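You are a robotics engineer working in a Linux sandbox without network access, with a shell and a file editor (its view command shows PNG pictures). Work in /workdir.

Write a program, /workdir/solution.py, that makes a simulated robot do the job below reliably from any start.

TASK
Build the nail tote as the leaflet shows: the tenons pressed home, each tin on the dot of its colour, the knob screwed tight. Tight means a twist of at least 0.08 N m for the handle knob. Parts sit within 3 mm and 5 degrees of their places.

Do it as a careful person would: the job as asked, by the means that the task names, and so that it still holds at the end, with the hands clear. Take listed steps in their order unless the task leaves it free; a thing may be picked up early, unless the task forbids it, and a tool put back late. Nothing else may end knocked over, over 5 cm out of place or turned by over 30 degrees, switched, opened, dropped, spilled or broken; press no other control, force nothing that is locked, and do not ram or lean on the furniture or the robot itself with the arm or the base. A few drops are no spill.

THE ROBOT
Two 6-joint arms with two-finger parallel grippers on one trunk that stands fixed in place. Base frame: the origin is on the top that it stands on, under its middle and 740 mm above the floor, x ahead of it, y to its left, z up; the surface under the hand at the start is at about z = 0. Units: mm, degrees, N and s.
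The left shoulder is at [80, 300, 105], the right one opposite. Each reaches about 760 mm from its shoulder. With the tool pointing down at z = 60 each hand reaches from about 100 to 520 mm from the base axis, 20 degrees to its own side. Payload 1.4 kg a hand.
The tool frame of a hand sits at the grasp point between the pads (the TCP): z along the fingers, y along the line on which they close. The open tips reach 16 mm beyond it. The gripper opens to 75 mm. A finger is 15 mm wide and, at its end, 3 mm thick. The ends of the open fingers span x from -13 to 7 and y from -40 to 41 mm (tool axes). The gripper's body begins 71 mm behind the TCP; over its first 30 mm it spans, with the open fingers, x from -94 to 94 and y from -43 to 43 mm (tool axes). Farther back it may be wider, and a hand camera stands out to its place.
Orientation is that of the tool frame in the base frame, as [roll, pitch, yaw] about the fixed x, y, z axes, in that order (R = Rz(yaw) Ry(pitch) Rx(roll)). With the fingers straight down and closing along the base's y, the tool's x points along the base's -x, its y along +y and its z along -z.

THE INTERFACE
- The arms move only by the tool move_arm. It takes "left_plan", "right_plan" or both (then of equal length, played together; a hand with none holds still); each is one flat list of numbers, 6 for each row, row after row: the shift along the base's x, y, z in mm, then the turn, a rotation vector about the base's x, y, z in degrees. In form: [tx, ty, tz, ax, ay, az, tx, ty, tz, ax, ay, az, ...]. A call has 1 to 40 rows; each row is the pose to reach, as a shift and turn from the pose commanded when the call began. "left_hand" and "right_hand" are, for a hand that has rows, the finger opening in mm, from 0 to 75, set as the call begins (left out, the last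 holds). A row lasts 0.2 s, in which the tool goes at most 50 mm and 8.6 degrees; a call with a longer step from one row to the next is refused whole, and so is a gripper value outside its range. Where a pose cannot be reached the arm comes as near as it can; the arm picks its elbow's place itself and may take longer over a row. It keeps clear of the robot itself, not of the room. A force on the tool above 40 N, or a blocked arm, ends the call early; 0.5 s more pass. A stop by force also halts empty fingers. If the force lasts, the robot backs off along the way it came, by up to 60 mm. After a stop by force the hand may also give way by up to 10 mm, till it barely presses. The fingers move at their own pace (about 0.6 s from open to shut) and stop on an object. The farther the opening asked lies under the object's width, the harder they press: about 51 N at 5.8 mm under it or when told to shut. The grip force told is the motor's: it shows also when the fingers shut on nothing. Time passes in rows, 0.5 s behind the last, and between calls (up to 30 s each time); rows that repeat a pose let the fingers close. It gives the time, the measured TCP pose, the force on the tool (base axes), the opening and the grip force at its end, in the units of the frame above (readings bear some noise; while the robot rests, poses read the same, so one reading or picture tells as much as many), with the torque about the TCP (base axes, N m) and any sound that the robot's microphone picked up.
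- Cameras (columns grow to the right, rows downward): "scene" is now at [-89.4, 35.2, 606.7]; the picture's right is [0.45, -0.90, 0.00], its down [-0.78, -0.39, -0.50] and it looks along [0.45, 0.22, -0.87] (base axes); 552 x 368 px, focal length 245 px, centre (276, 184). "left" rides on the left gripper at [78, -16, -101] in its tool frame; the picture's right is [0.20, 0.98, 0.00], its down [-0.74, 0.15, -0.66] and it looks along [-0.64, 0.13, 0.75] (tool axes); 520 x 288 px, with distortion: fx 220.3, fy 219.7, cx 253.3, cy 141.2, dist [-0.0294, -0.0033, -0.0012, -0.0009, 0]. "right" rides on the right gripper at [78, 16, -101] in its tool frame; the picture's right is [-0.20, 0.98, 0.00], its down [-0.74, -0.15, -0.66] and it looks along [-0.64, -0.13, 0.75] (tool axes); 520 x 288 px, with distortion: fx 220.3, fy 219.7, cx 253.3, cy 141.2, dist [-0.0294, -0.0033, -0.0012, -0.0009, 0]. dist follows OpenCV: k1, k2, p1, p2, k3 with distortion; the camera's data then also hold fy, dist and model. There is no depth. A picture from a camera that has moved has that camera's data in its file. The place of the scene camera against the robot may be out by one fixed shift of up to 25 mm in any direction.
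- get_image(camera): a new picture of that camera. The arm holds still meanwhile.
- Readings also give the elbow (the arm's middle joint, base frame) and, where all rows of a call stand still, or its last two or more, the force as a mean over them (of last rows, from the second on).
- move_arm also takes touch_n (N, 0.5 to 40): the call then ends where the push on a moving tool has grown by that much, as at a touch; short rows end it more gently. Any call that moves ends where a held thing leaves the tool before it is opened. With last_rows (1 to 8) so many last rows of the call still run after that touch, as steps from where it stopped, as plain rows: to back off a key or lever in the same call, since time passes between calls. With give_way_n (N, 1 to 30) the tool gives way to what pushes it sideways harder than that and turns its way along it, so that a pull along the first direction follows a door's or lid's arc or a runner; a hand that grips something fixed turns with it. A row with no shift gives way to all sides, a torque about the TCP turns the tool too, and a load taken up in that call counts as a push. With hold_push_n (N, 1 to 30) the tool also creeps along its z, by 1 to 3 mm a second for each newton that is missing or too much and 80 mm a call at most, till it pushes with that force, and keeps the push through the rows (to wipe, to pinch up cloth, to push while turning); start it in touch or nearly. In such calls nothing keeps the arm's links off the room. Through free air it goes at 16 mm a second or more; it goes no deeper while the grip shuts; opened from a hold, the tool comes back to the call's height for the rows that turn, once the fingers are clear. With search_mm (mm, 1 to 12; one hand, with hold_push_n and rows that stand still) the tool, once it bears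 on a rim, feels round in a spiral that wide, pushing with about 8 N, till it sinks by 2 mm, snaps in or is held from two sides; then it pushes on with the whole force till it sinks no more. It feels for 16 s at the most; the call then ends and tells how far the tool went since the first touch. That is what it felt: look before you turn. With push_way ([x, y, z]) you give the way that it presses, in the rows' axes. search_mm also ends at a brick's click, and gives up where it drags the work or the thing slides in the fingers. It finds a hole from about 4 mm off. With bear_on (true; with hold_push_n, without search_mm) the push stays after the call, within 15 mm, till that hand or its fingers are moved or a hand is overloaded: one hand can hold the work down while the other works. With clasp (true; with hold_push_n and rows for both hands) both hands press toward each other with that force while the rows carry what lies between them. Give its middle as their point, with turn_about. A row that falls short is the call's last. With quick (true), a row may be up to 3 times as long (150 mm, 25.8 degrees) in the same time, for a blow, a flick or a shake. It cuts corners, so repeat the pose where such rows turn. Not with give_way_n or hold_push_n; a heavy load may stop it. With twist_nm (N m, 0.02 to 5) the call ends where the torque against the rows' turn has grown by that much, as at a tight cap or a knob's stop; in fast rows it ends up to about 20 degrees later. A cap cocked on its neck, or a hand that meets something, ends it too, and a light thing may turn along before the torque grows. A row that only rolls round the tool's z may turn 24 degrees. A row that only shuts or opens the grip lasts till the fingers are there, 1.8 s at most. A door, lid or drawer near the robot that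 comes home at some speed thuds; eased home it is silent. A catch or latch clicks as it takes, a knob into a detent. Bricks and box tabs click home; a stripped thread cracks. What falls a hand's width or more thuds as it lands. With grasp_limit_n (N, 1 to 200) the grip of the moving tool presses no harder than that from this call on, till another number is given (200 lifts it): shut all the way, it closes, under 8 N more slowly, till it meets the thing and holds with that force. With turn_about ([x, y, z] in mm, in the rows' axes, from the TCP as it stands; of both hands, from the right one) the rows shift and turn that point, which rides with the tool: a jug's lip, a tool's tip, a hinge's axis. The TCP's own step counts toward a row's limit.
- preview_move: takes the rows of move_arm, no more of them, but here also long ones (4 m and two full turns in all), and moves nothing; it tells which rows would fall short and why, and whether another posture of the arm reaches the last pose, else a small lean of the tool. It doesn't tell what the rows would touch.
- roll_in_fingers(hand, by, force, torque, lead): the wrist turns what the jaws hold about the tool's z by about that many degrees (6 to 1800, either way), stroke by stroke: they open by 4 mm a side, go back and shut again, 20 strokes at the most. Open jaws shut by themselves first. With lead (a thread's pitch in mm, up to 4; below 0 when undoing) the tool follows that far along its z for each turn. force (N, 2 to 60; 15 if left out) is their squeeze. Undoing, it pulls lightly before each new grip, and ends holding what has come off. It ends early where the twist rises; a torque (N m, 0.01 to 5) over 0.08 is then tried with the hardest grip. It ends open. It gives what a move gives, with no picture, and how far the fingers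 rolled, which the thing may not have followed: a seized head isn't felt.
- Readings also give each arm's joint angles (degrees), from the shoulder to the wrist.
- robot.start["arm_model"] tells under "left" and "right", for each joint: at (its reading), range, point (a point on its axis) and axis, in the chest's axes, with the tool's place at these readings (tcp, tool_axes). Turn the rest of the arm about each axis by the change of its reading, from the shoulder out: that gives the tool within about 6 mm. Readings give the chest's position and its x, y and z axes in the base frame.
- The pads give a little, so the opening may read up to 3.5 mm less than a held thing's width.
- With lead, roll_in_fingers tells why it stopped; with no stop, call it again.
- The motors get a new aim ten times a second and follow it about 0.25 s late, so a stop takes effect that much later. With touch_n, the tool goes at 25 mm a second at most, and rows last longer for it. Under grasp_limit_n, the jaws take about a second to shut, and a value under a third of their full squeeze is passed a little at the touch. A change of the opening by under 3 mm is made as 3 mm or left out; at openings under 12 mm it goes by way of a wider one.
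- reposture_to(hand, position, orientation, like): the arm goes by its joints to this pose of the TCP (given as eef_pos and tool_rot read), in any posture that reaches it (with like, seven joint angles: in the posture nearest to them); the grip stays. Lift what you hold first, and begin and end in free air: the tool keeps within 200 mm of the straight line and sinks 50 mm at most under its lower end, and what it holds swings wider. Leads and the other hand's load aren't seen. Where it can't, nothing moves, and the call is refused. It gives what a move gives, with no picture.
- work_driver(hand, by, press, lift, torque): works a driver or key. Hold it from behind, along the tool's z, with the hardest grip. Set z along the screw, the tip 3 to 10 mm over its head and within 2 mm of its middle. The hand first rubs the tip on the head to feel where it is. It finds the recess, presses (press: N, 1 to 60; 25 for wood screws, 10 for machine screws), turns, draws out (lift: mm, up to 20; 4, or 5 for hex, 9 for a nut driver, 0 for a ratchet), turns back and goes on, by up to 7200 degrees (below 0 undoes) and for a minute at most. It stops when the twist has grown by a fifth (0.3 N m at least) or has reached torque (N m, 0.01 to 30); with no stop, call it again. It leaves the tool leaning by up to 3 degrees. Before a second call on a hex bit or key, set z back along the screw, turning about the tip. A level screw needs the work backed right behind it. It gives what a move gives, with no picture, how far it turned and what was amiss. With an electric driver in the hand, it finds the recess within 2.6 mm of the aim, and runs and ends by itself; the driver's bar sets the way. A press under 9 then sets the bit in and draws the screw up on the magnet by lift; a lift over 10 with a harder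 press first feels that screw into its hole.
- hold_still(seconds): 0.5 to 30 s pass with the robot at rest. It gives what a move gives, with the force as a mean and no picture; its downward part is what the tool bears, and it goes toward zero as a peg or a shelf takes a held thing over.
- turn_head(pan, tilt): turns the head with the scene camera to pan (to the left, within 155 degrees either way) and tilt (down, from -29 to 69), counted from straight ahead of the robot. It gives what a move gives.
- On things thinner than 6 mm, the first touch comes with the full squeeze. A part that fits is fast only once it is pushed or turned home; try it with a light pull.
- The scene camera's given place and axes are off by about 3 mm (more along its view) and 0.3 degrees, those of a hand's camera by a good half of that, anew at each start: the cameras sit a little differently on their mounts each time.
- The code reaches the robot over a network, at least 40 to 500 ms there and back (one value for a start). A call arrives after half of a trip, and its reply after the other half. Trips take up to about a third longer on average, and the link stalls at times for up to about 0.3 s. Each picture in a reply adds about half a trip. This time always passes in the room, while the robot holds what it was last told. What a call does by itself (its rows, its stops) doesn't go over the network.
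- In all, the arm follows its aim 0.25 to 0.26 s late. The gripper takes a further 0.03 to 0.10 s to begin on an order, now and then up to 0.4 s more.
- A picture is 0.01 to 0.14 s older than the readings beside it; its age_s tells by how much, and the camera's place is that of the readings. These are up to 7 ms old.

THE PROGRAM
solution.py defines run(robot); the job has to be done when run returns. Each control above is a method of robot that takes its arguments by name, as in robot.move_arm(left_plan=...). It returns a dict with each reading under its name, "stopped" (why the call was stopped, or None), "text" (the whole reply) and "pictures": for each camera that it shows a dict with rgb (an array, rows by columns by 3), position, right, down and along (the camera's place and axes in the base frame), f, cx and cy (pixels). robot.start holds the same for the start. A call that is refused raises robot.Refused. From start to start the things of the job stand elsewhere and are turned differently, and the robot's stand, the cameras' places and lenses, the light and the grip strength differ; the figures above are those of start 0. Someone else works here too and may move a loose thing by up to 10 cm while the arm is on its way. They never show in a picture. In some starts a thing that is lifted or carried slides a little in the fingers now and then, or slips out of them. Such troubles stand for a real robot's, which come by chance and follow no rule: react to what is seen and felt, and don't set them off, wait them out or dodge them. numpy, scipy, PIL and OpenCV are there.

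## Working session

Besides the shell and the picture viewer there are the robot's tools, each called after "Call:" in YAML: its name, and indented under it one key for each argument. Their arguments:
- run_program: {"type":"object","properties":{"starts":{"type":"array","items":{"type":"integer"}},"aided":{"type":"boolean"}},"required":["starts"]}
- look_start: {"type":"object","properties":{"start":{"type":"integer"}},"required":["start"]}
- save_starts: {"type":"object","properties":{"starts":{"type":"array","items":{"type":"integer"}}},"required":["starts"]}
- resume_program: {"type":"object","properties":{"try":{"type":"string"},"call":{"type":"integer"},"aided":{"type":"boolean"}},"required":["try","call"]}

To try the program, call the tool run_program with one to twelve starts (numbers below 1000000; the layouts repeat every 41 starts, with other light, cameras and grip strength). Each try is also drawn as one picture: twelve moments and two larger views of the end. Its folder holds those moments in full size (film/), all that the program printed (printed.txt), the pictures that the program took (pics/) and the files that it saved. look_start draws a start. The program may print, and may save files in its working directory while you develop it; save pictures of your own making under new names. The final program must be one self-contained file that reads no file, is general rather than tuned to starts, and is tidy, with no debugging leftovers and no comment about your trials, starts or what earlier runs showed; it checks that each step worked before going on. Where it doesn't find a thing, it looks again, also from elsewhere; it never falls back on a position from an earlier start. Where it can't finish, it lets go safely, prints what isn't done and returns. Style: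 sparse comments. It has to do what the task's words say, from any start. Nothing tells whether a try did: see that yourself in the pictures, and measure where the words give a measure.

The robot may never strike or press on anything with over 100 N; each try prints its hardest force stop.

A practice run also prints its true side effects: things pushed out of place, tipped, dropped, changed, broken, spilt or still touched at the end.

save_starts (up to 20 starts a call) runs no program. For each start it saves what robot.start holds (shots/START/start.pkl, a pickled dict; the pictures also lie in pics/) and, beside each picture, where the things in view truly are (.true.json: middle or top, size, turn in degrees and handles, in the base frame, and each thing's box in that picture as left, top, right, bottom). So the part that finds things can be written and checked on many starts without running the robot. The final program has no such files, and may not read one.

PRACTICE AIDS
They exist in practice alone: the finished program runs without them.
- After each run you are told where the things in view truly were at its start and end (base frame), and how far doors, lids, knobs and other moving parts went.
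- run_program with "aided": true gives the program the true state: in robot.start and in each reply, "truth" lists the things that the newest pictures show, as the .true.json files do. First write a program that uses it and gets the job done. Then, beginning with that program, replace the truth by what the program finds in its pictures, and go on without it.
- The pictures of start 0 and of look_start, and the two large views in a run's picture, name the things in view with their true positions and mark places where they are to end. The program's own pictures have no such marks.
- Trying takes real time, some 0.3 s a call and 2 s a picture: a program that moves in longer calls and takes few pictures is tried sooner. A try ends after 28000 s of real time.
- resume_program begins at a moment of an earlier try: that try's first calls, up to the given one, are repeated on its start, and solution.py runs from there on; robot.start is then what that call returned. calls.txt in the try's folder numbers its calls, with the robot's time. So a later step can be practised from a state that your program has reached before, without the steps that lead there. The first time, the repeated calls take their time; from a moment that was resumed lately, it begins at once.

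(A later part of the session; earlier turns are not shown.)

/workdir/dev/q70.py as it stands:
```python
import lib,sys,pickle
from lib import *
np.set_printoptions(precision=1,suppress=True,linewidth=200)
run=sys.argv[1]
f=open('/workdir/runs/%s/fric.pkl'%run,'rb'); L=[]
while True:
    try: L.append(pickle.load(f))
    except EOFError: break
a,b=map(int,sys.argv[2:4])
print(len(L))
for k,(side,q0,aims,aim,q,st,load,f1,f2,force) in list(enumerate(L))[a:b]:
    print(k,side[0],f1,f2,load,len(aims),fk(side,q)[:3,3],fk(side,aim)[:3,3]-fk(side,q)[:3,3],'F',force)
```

```bash
cd /workdir/runs; for s in 148 189 66 230; do echo "== $s"; grep -v "^  see\|grip" 058_start$s/log.txt | grep -v "^ *File\|^    \|Traceback" | cut -c1-190 | head -9; done; cd ../dev; python3 q70.py 058_start189 7 30 | cut -c1-120 ; python3 q70.py 058_start148 7 30 | cut -c1-120
```

```text
== 148
>> base [-24.1   9.7  -1.4] [1.5 4.9 0.5] knob [ 30.9 178.9] ease 4.9
  roomiest 37 r-3/5 r-3/5 r3/6 r-3/3 r-3/4 r-3/4 r-3/4 r0/5 r3/4 r-3/2 r0/5 r3/4 r-3/3 r-3/3 r-3/4 r3/4 r-3/3 r0/4 r-3/4 r0/3 r-3/3 r-3/5 r3/5 r-3/1 r-3/2 r-3/2 r3/4 r-3/3 r-3/2 r-3/1 r-3/1 
  aside knob right 5.9 [ -2.9  -5.   19.1 -76.4 132.3  20.5] [ 240. -140.    0.    0.    0.  -15.]
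  pick knob right [  2.6   5.5 -21. ] [-3.3 -0.5  0.2] [-0.   0.6  1. ] 5.9
  !! t=90 stopped in row 2 (right hand): the arm was blocked (hand on something outside); the commanded pose is now the measured one ['stops so far: 1', 'stopped in row 2 (right hand): the a
  TROUBLE stopped in row 2 (right hand): the arm was blocked (hand on something  25 [('step', 2944), ('make_handy', 2135), ('move_aside', 2120), ('pick', 2034)]
>> handy [ 35.1 180.3] ease 4.4
>> DONE 94.7
== 189
>> base [-14.1  12.4  -0.4] [15.2  5.3  0.5] knob [ 43.3 179.6] ease 4.8
  roomiest 36 r-3/5 r-3/5 r3/6 r-3/3 r-3/4 r-3/4 r-3/4 r0/5 r3/3 r-3/2 r0/5 r3/4 r-3/3 r-3/3 r-3/4 r-3/3 r0/3 r-3/4 r-3/4 r-3/3 r-3/3 r-3/4 r3/4 r-3/2 r-3/2 r-3/3 r3/4 r-3/3 r-3/1 r-3/3 r0/3
  aside knob right 5.5 [ -2.9  -5.   19.1 -76.4 132.3  20.5] [ 240. -140.    0.    0.    0.    0.]
  !! preview right hand would fall short: row 1, 2 (row 1: the arm would meet the robot's body; short by 11.0 mm and 1.0 degrees; no clear posture reaches the last pose from here; it does wi
  TROUBLE the right arm would meet the robot 25 [('step', 2944), ('make_handy', 2135), ('move_aside', 2120), ('pick', 2033)]
  !! preview right hand would fall short: row 2, 3, 4, 5, 6, 7, 8, 9, 10, 11, 12, 13, 14, 15, 16, 17, 18, 19, 20, 21, 22, 23, 24, 25, 26, 27, 28, 29, 30, 31, 32, 33, 34, 35, 36, 37, 38 (row 
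  retrace right 11
  !! t=76  ["right hand : row 1 (row 1: the arm would meet the robot's body; short by 16.0 mm and 3.0 degrees)"]
  TROUBLE the right arm would meet the robot 25 [('recover', 2726), ('free_hands', 2721), ('park', 1846), ('go', 1209)]
== 66
>> base [-24.2  -3.5  -0.4] [ 1.  -9.5 -0.1] knob [ 32.4 163.2] ease 5.0
  roomiest 38 r-3/5 r-3/5 r3/6 r-3/3 r-3/4 r-3/4 r-3/4 r0/5 r-3/3 r3/3 r0/5 r3/4 r-3/3 r-3/3 r-3/4 r-3/3 r0/4 r3/3 r-3/1 r-3/4 r-3/3 r-3/3 r0/5 r-3/4 r-3/1 r-3/2 r-3/2 r-3/1 r-3/3 r3/4 r-3/3
  aside knob right 5.7 [ -2.9  -5.   19.1 -76.4 132.3  20.5] [ 240. -160.    0.    0.    0.  -15.]
  !! t=78  ["right hand : row 1 (row 1: the arm would meet the robot's body; short by 3.0 mm and 1.0 degrees)"]
  TROUBLE the right arm fell short 25 [('step', 2944), ('make_handy', 2135), ('move_aside', 2120), ('pick', 2033)]
  !! preview right hand would fall short: row 1 (row 1: the arm would meet the robot's body; short by 8.0 mm and 1.0 degrees; another posture of the arm reaches the last pose)
  retrace right 10
  !! t=82  ["right hand : row 1 (row 1: the arm would meet the robot's body; short by 9.0 mm and 0.0 degrees)"]
  TROUBLE the right arm would meet the robot 25 [('recover', 2726), ('free_hands', 2721), ('park', 1846), ('go', 1209)]
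== 230
>> base [-33.3  -0.2  -0.4] [-10.2  -6.8   0. ] knob [ 20.4 165.5] ease 4.9
  roomiest 42 r-3/5 r-3/5 r3/6 r-3/3 r-3/4 r-3/4 r-3/4 r0/5 r-3/2 r3/3 r0/5 r3/4 r-3/3 r-3/3 r-3/4 r-3/3 r0/3 r-3/4 r-3/4 r-3/2 r-3/1 r-3/3 r-3/3 r-3/5 r3/5 r-3/2 r-3/1 r-3/2 r-3/3 r3/4 r-3/
  aside knob right 5.8 [ -2.9  -5.   19.1 -76.4 132.3  20.5] [ 240. -160.    0.    0.    0.  -30.]
  !! preview right hand would fall short: row 1, 2 (row 1: the arm would meet the robot's body; short by 11.0 mm and 1.0 degrees; another posture of the arm reaches the last pose)
  TROUBLE the right arm would meet the robot 25 [('step', 2944), ('make_handy', 2135), ('move_aside', 2120), ('pick', 2033)]
  !! preview right hand would fall short: row 2, 3, 4, 5, 6, 7, 8, 9, 10, 11, 12, 13, 14, 15, 16, 17, 18, 19, 20, 21, 22, 23, 24, 25, 26, 27, 28, 29, 30, 31, 32, 33, 34, 35, 36, 37, 38, 39, 
  retrace right 12
  !! t=83  ["right hand : row 2 (row 2: the arm would meet the robot's body; short by 6.0 mm and 1.0 degrees)"]
  TROUBLE the right arm would meet the robot 25 [('recover', 2726), ('free_hands', 2721), ('park', 1846), ('go', 1209)]
23
7 r follow go None 31 [ 209.  -544.1  234.7] [-3.6  6.6 -1.2] F [ 2.2 -2.   3.4]
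8 r grip grip None 4 [ 208.5 -543.   234. ] [-3.1  5.5 -0.5] F [ 2.2 -1.5  1.6]
9 r grip grip None 4 [ 208.3 -543.   234. ] [-2.9  5.5 -0.5] F [ 1.2 -0.7  2.7]
10 r grip grip None 4 [ 208.3 -542.8  233.8] [-2.9  5.3 -0.3] F [ 1.5 -2.1  2.3]
11 r grip grip None 4 [ 208.3 -542.8  233.8] [-2.9  5.3 -0.3] F [ 1.4 -2.   0.6]
12 r grip grip None 4 [ 208.2 -542.7  233.7] [-2.8  5.2 -0.2] F [ 2.1 -2.5  1.3]
13 r grip grip None 4 [ 208.1 -542.6  233.6] [-2.7  5.1 -0.1] F [ 1.4 -1.9  1.7]
14 r grip grip None 4 [ 208.3 -542.1  233.5] [-2.9  4.6  0. ] F [ 2.6 -2.4  2.1]
15 r grip grip None 4 [ 208.2 -542.1  233.4] [-2.8  4.6  0.1] F [ 1.5 -1.7  2.8]
16 r follow go None 30 [ 15.1 173.8  67. ] [-6.7  6.7 -4. ] F [ 0.8 -3.5 -0.3]
17 r follow line None 4 [ 18.4 175.9  55.4] [  1.8  -1.6 -14. ] F [ 0.2 -0.2  1.7]
18 r settle take None 2 [ 23.  176.6  55.3] [  5.7  -0.7 -12.3] F [ 0.1 -0.9  0.9]
19 r settle take None 2 [ 24.3 176.3  54.1] [  5.6   0.6 -10.6] F [ 0.5 -1.2  1.5]
20 r settle take None 2 [ 25.4 176.5  52.7] [ 4.5  1.4 -8.8] F [-0.9 -1.1  0.1]
21 r follow line None 5 [ 27.3 182.8  32.5] [  1.5  -2.3 -15.2] F [-0.1  0.2  2.1]
22 r follow retrace None 12 [ 27.4 182.7  32.2] [0. 0. 0.] F [0.3 0.3 2.2]
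26
7 r follow go None 30 [ 223.9 -543.3  233.6] [-4.9  7.3 -0. ] F [ 1.  -1.8  2.6]
8 r grip grip None 4 [ 223.3 -542.3  233. ] [-4.3  6.3  0.6] F [ 2.4 -1.9  2.2]
9 r grip grip None 4 [ 223.1 -542.3  232.9] [-4.1  6.3  0.7] F [ 1.9 -2.5  1. ]
10 r grip grip None 4 [ 223.  -542.3  232.8] [-4.   6.3  0.8] F [ 2.2 -1.4  2.4]
11 r grip grip None 4 [ 222.9 -542.2  232.7] [-3.9  6.2  0.9] F [ 2.3 -0.7  2.1]
12 r grip grip None 4 [ 222.4 -542.   232.6] [-3.4  6.   1. ] F [ 2.1 -1.5  2. ]
13 r grip grip None 4 [ 222.5 -541.8  232.5] [-3.5  5.8  1.1] F [ 1.8 -1.8  1.5]
14 r grip grip None 4 [ 222.2 -541.8  232.5] [-3.2  5.8  1.1] F [ 1.4 -1.9  1.9]
15 r grip grip None 4 [ 222.3 -541.7  232.4] [-3.3  5.7  1.2] F [ 0.7 -1.2  1.2]
16 r grip grip None 4 [ 222.1 -541.6  232.2] [-3.1  5.6  1.4] F [ 2.1 -1.5  0.8]
17 r grip grip None 4 [ 222.  -541.4  232.3] [-3.   5.4  1.3] F [ 0.8 -0.7  0.2]
18 r follow go None 38 [ 14.9 170.8  65.4] [  1.9  -1.3 -13.7] F [0.  0.8 1.9]
19 r follow line None 4 [ 17.7 175.3  53. ] [  2.3  -1.5 -13.3] F [ 0.1 -0.2  2.8]
20 r settle take None 2 [ 22.7 176.3  53.9] [ 4.9  1.9 12.7] F [-2.1  5.2  0.4]
21 r settle take None 2 [ 24.4 176.9  54.5] [ 5.2  1.6 12.7] F [-0.4  5.7  0.5]
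22 r follow line None 5 [ 27.1 182.8  33.3] [  1.3  -2.7 -16. ] F [ 0.3 -1.1  2. ]
23 r settle take None 2 [ 25.9 182.   31.7] [ -0.   -2.2 -14.7] F [-0.3  0.3  5.1]
24 r grip grip None 4 [ 26.  182.   31.6] [ -0.1  -2.2 -14.6] F [-0.5 -0.8  4.6]
25 r follow line knob 7 [ 29.1 179.7  90.8] [ 2.2  2.1 20. ] F [-0.5 -0.6 -3.2]
```

```bash
cd /workdir/dev; wc -l src/*.py; cat build.sh
```

```text
   199 src/a_geom.py
   173 src/b_shapes.py
   124 src/c_vision.py
   298 src/d_world.py
   161 src/e_room.py
   334 src/f_rig.py
   324 src/g_find.py
   529 src/h_hands.py
   301 src/i_job.py
   223 src/j_handle.py
   131 src/k_run.py
  2797 total
#!/bin/bash
# with an argument: development build (keeps the lines marked #D); without: the final file
cd /workdir/dev; if [ -n "$1" ]; then cat src/*.py dbg.py $1 > ../solution.py; else cat src/*.py | sed '/#D$/d' > ../solution.py; fi; python3 -m py_compile ../solution.py && rm -rf ../__pycache__
```

```bash
cd /workdir/dev; cat src/f_rig.py
```

```text
# ---------------------------------------------------------------- moving the arms

class Trouble(Exception):
    """A step did not work."""


class Blocked(Trouble):
    """An arm finds no free way."""


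class Lost(Trouble):
    """A thing is not where it was thought to be."""

    def __init__(self, name):
        super().__init__(f"the {name} is not where it was")
        self.name = name


class Dropped(Lost):
    """A thing has left the fingers."""


class Arm:
    """One arm's readings and its command. The joints stick: each trails its command by a band that grows with load."""

    STIFFNESS = np.array([80, 80, 80, 10, 10, 10]) * 1000 * np.radians(1) ** 2

    def __init__(self, side):
        self.side, self.command, self.friction, self.trail = side, None, np.ones(6), []

    def read(self, reply, weight):
        roll, pitch, yaw = reply[self.side + "_tool_rot"]
        self.pose = pose(Rz(yaw) @ Ry(pitch) @ Rx(roll), reply[self.side + "_eef_pos"])
        self.q = ik(self.side, self.pose)
        self.opening = float(reply[self.side + "_gripper_width"])
        self.force, self.torque = (np.array(reply[f"{self.side}_ft_{k}"], float) for k in ("force", "torque"))
        self.bias = weight * jacobian(self.side, self.q)[2] / self.STIFFNESS
        if self.command is None:
            self.command = self.pose

    @property
    def aim(self):
        return ik(self.side, self.command)

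    @property
    def lag(self):
        return self.aim - self.q - self.bias

    def band(self, q):
        return self.friction * ([0.45, 0.32, 0.42, 0.83, 0.85, 0.95] + abs(burden(self.side, q)) * [0, 0.13, 0.13, 0.4, 0.5, 0])

    def lead(self, path):
        """Joint commands that draw the joints along this path in spite of their friction."""
        at, aim, out = self.q.copy(), self.aim, []
        for q in path:
            moves = abs(q - at) > 0.1
            aim = np.where(moves, q + self.bias + self.band(q) * np.sign(q - at), aim)
            at = np.where(moves, q, at)
            out.append(aim)
        return out

    def learn(self, way):
        """Adapts to the lag of the joints that have just been moving the given way."""
        miss = np.clip(self.lag * way / self.band(self.q) - 1, -0.6, 0.6) * abs(way)
        self.friction = np.clip(self.friction + 0.07 * miss, 0.6, 1.6)


class Rig:
    """The robot as the job uses it: poses are true ones, as far as the filter knows them."""

    def __init__(self, robot):
        self.robot, self.world = robot, World()
        self.arms, self.yielding, self.snaps = {side: Arm(side) for side in SIGN}, False, 0
        self.take(robot.start)

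    def take(self, reply):
        self.reply = self.listen(reply)
        for side, arm in self.arms.items():
            arm.read(reply, WEIGHT.get(self.world.kind.get(self.world.load(side)), 0.2))
            self.world.arm_moved(side, arm.q, arm.lag, arm.opening)
        return reply

    def listen(self, reply):
        self.snaps += "snap" in reply["text"]
        return reply

    def view(self, camera, picture=None, masked=True):
        view = View(camera, picture or self.listen(self.robot.get_image(camera=camera))["pictures"][camera])
        if camera in SIGN and camera not in self.world.mount:
            self.world.mount[camera] = inv(self.arms[camera].pose) @ view.read
        if masked:
            back = inv(self.world.eye(view))
            for side in SIGN:
                for hull in gripper_hulls(self.arms[side].opening):
                    view.mask(apply(back @ self.world.where(side), hull))
                if side != camera:
                    for ball in Room.arm_balls(self.world, side):
                        if ball[3] > 10:
                            view.mask(apply(back, ball[:3]) + np.c_[circle(ball[3], n=10), np.zeros(10)])
        return view

    def send(self, side, aims, opening=None, exact=True, **options):
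        """Plays joint commands as rows, 40 to a call; unless exact, they may fall short. Returns the last reply."""
        arm, poses = self.arms[side], []
        last = arm.command
        for q in aims:
            T = fk(side, np.clip(q, LIMITS[:, 0] + 0.7, LIMITS[:, 1] - 0.7))
            step = offset(inv(last) @ T)
            n = int(max(norm(step[:3]) / 46, norm(step[3:]) / 8)) + 1
            poses += [blend(last, T, (k + 1) / n) for k in range(n)]
            last = T
        while poses:
            n = next((k for k, T in enumerate(poses[:40]) if norm(vrot(T[:3, :3] @ arm.command[:3, :3].T)) > 150), 40)
            chunk, poses = self.vet(side, poses[:n]) if exact else poses[:n], poses[n:]
            hand = {} if opening is None else {side + "_hand": float(opening)}
            reply = self.take(self.robot.move_arm(**self.rows(side, chunk), **hand, **options))
            arm.command, stop, short = chunk[-1], reply["stopped"], "out of reach" in reply["text"]
            if stop or short:
                self.anchor()
            load = self.world.load(side)
            if load and arm.opening < 2.5:
                raise Dropped(load)
            if short and exact:
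                self.world.shunned[side].append(arm.q)
                raise Blocked(f"the {side} arm fell short")
            if stop and "torque grew" not in stop:
                raise Trouble(stop)
        return reply

    def rows(self, side, poses):
        start = self.arms[side].command
        rows = [np.r_[T[:3, 3] - start[:3, 3], vrot(T[:3, :3] @ start[:3, :3].T)] for T in poses]
        return {side + "_plan": np.ravel(rows).tolist()}

    def vet(self, side, poses):
        """Checks rows that come near the robot itself. An idle other arm makes way for them."""
        gaps = Room(self.world, side).apart(ik(side, np.array(poses))).min(0)
        if gaps.min() > 25:
            return poses
        if gaps.min() < min(gaps[0], 6 - Room.BERTH) and self.make_way(side):
            return self.vet(side, poses)
        rows, text = self.preview(side, poses)
        if not rows:
            return poses
        print("  !! preview", text[:200])  #D
        if rows[-1] == len(rows) < len(poses):
            step = offset(inv(self.arms[side].command) @ poses[len(rows)])
            if norm(step[:3]) < 49 and norm(step[3:]) < 8.5:
                return poses[len(rows):]
        if "other arm" in text and self.make_way(side):
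            return self.vet(side, poses)
        self.shun(side, ik(side, poses[rows[0] - 1]))
        raise Blocked(f"the {side} arm would meet the robot")

    def preview(self, side, poses):
        """The numbers of the rows that would fall short, and the robot's words."""
        text = self.robot.preview_move(**self.rows(side, poses))["text"]
        short = re.search(r"fall short: row ([\d, ]+)", text)
        return [int(row) for row in re.findall(r"\d+", short[1] if short else "")], text

    def leeway(self, side, stages):
        """How far (15 mm at most) the robot lets the tool stray from the first stage, reached through the others."""
        Q = [self.reading_for(side, T) for T in stages[::-1]]
        poses = list(fk(side, np.r_[np.linspace(self.arms[side].aim, Q[0], 7)[1:], Q[1:]]))
        probes = [shift(*r * way) @ poses[-1] for r in range(3, 16, 3) for way in np.r_[-np.eye(3), np.eye(2, 3)]]
        rows = [row - len(poses) - 1 for row in self.preview(side, poses + probes)[0] if row > 5]
        return min(rows, default=len(probes)) // 5 * 3

    def shun(self, side, q):
        """Keeps later plans off a refused posture, and off the place where it came nearest to the robot's body."""
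        world, body = self.world, self.world.body[side]
        world.shunned[side].append(q)
        points, radii = Room.balls(side, np.eye(4), hand_balls(side, world.opening[side]), q)
        probes = points[:, None] + np.eye(4, 3, -1)
        gaps = np.minimum((norm(probes[:, :, None] - body[:, :3]) - body[:, 3]).min(-1), mount_gaps(probes))
        i = (gaps[:, 0] - radii).argmin()
        if gaps[i, 0] - radii[i] < 18:
            world.body[side] = np.r_[body, [[*(points[i] + unit(gaps[i, 0] - gaps[i, 1:]) * (radii[i] + 12)), 16]]]

    def make_way(self, side):
        other = OTHER[side]
        if self.yielding or self.busy(other) or self.parked(other):
            return False
        print("  make way", other)  #D
        self.yielding = True
        try:
            self.go(other, PARKED[other])
        finally:
            self.yielding = False
        return True

    def busy(self, side):
        return self.reply[side + "_grip_force"] > 10 and self.arms[side].opening > 2.5

    def parked(self, side):
        return norm(self.miss(side, PARKED[side])) < 30

    def anchor(self):
        """Sets the commands of both arms afresh where they stand."""
        for side, arm in self.arms.items():
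            arm.command = arm.pose
            with contextlib.suppress(self.robot.Refused):
                self.take(self.robot.reposture_to(hand=side, position=list(self.reply[side + "_eef_pos"]),
                                                  orientation=list(self.reply[side + "_tool_rot"]),
                                                  like=list(self.reply[side + "_joint angles"])))

    def reading_for(self, side, T):
        arm, world = self.arms[side], self.world
        back = inv(world.base(side))
        q = arm.q + ik(side, back @ T) - ik(side, back @ world.where(side))
        return q - sag(side, q) + sag(side, arm.q)

    def follow(self, side, path, opening=None, **options):
        arm = self.arms[side]
        before = ([arm.q] + list(path))[max(0, len(path) - 3)]
        reply = self.send(side, arm.lead(path), opening, **options)
        arm.trail = arm.trail[-100:] + list(path)
        arm.learn(np.sign(path[-1] - before) * (abs(path[-1] - before) > 0.5))
        return reply

    @staticmethod
    def easing(rows):
        """Shares of the way, row by row, for a move that starts and ends gently."""
        n = int(np.ceil(rows)) + (2 if rows > 1 else 0)
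        speed = np.minimum(np.minimum(np.arange(n) + 1, n - np.arange(n) - 0.5) / 2.2, 1)
        return np.cumsum(speed) / speed.sum()

    def line(self, side, T, pace=25.0, opening=None, **options):
        """Takes the tool to pose T, as far as the joints allow; the hand, or what it holds, goes straight."""
        load = self.world.load(side)
        held = self.world.value[load] if load else np.eye(4)
        start = self.world.where(side)
        step = offset(inv(start) @ T)
        shares = self.easing(max(norm(step[:3]) / pace, norm(step[3:]) / (pace / 5), 0.1))
        path = [self.reading_for(side, blend(start @ held, T @ held, t) @ inv(held)) for t in shares]
        path = list(itertools.takewhile(lambda q: abs(q - q.clip(*LIMITS.T)).max() < 5, path))
        return self.follow(side, path or [self.arms[side].q], opening, **options)

    def go(self, side, T, opening=None, without=(), pace=36.0):
        """Takes the tool to pose T, round whatever is in the way."""
        width = max(opening or 0, self.arms[side].opening)
        room, alone = Room(self.world, side, width, without), Room(self.world, side, width, (OTHER[side], *without))
        start, goal = room.joints(self.world.where(side)), room.joints(T)
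        if room.slack(goal) < 0 or room.gaps(goal[None])[2] < min(alone.gaps(goal[None])[:3].min(), 12):
            raise Blocked(f"the {side} arm cannot stand there")
        path, spare = room.route(start, goal)
        if spare < 0:
            raise Blocked(f"the {side} arm finds no way")
        tools = fk(side, path)
        steps = np.array([offset(inv(a) @ b) for a, b in zip(tools, tools[1:])])
        rows = np.r_[0, np.cumsum(np.maximum(norm(steps[:, :3]), 5.5 * norm(steps[:, 3:])) / pace + 1e-4)]
        timed = np.array([np.interp(self.easing(rows[-1]) * rows[-1], rows, q) for q in path.T]).T
        try:
            self.follow(side, [self.reading_for(side, room.base @ fk(side, q)) for q in timed], opening)
        except Blocked:
            self.retrace(side)
            raise
        self.ensure_free(side)

    def retrace(self, side, rows=0):
        """Takes an arm back the way it came, by so many rows and until it is clear of the robot's body."""
        arm = self.arms[side]
        room, way = Room(self.world, side), arm.trail[::-1]
        clear = [k for k, q in enumerate(way) if k >= rows and room.apart(q)[0] > 12]
        if clear and clear[0]:
            print("  retrace", side, clear[0])  #D
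            self.follow(side, way[:clear[0] + 1], exact=False)
            arm.trail = way[clear[0]:][::-1]

    def ensure_free(self, side):
        """Backs off if an arm is held up where the air should be free."""
        arm = self.arms[side]
        if (abs(arm.lag) - arm.band(arm.q) > [2, 2, 2, 5, 5, 5]).any():
            self.world.shunned[side].append(arm.q)
            self.retrace(side, 6)
            raise Blocked(f"the {side} arm is held up")

    def lever(self, side, point):
        """The Jacobian for a point that rides with the tool."""
        arm = self.arms[side]
        J = jacobian(side, arm.q)
        J[:3] += np.radians(np.cross(J[3:].T, arm.pose[:3, :3] @ point)).T
        return J

    def press(self, side, force, point=(0, 0, 0), rows=4):
        """Builds up a force at a point of the tool, by letting each joint's command run ahead."""
        arm = self.arms[side]
        lag = self.lever(side, point)[:3].T @ force / Arm.STIFFNESS
        goal = arm.q + arm.bias + lag + arm.band(arm.q) * np.tanh(lag)
        return self.send(side, [arm.aim + (goal - arm.aim) * min(1, (k + 1) / rows) for k in range(rows + 1)])

    def guide(self, side, poses, forces, point):
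        """Takes the tool through poses, row by row, while a point of it pushes with the given forces."""
        J = self.lever(side, point)[:3]
        aims = self.arms[side].lead([self.reading_for(side, T) for T in poses])
        return self.send(side, [aim + J.T @ force / Arm.STIFFNESS for aim, force in zip(aims, forces)])

    def relax(self, side):
        arm = self.arms[side]
        self.send(side, [arm.aim + (arm.q + arm.bias - arm.aim) * t for t in (0.5, 1)])

    def miss(self, side, T, point=(0, 0, 0)):
        """How far a point of the tool, and the tool's turn, are from where they would be at pose T."""
        now = self.world.where(side)
        return np.r_[apply(T, point) - apply(now, point), vrot(T[:3, :3] @ now[:3, :3].T)]

    def settle(self, side, T, within=0.7, point=(0, 0, 0), weights=(1, 1, 0.4, 1, 1, 1), tries=5):
        """Closes the last millimetre, with as few joints as will do."""
        arm, weights = self.arms[side], np.array(weights, float)
        for _ in range(tries):
            miss = self.miss(side, T, point) * weights
            if norm(miss) < within:
                return True
            J = self.lever(side, point) * weights[:, None]
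            best = (np.inf, None)
            for free in itertools.product((False, True), repeat=6):
                free = np.array(free)
                step = np.zeros(6)
                step[free] = np.linalg.lstsq(J[:, free], miss, rcond=None)[0]
                cost = norm(J @ step - miss) ** 2 + (0.13 * norm(J.T[free])) @ (0.13 * norm(J.T[free]))
                best = min(best, (cost, step), key=lambda b: b[0])
            step, band = best[1], arm.band(arm.q)
            way = np.sign(step)
            lag = arm.lag * way
            ahead = np.where(lag > 0.3 * band, np.clip(lag, 0.7 * lag + 0.3 * band, 1.6 * band + 1.2), band)
            ahead += np.minimum(0.85 * abs(step), 3) + World.PLAY * (1 - np.tanh(3 * lag))
            self.send(side, [np.where(step == 0, arm.aim, arm.q + arm.bias + way * ahead)] * 2)
        return norm(self.miss(side, T, point) * weights) < within

    def grip(self, side, opening, **options):
        self.send(side, [self.arms[side].aim] * 4, opening, **options)
        return self.arms[side].opening
```

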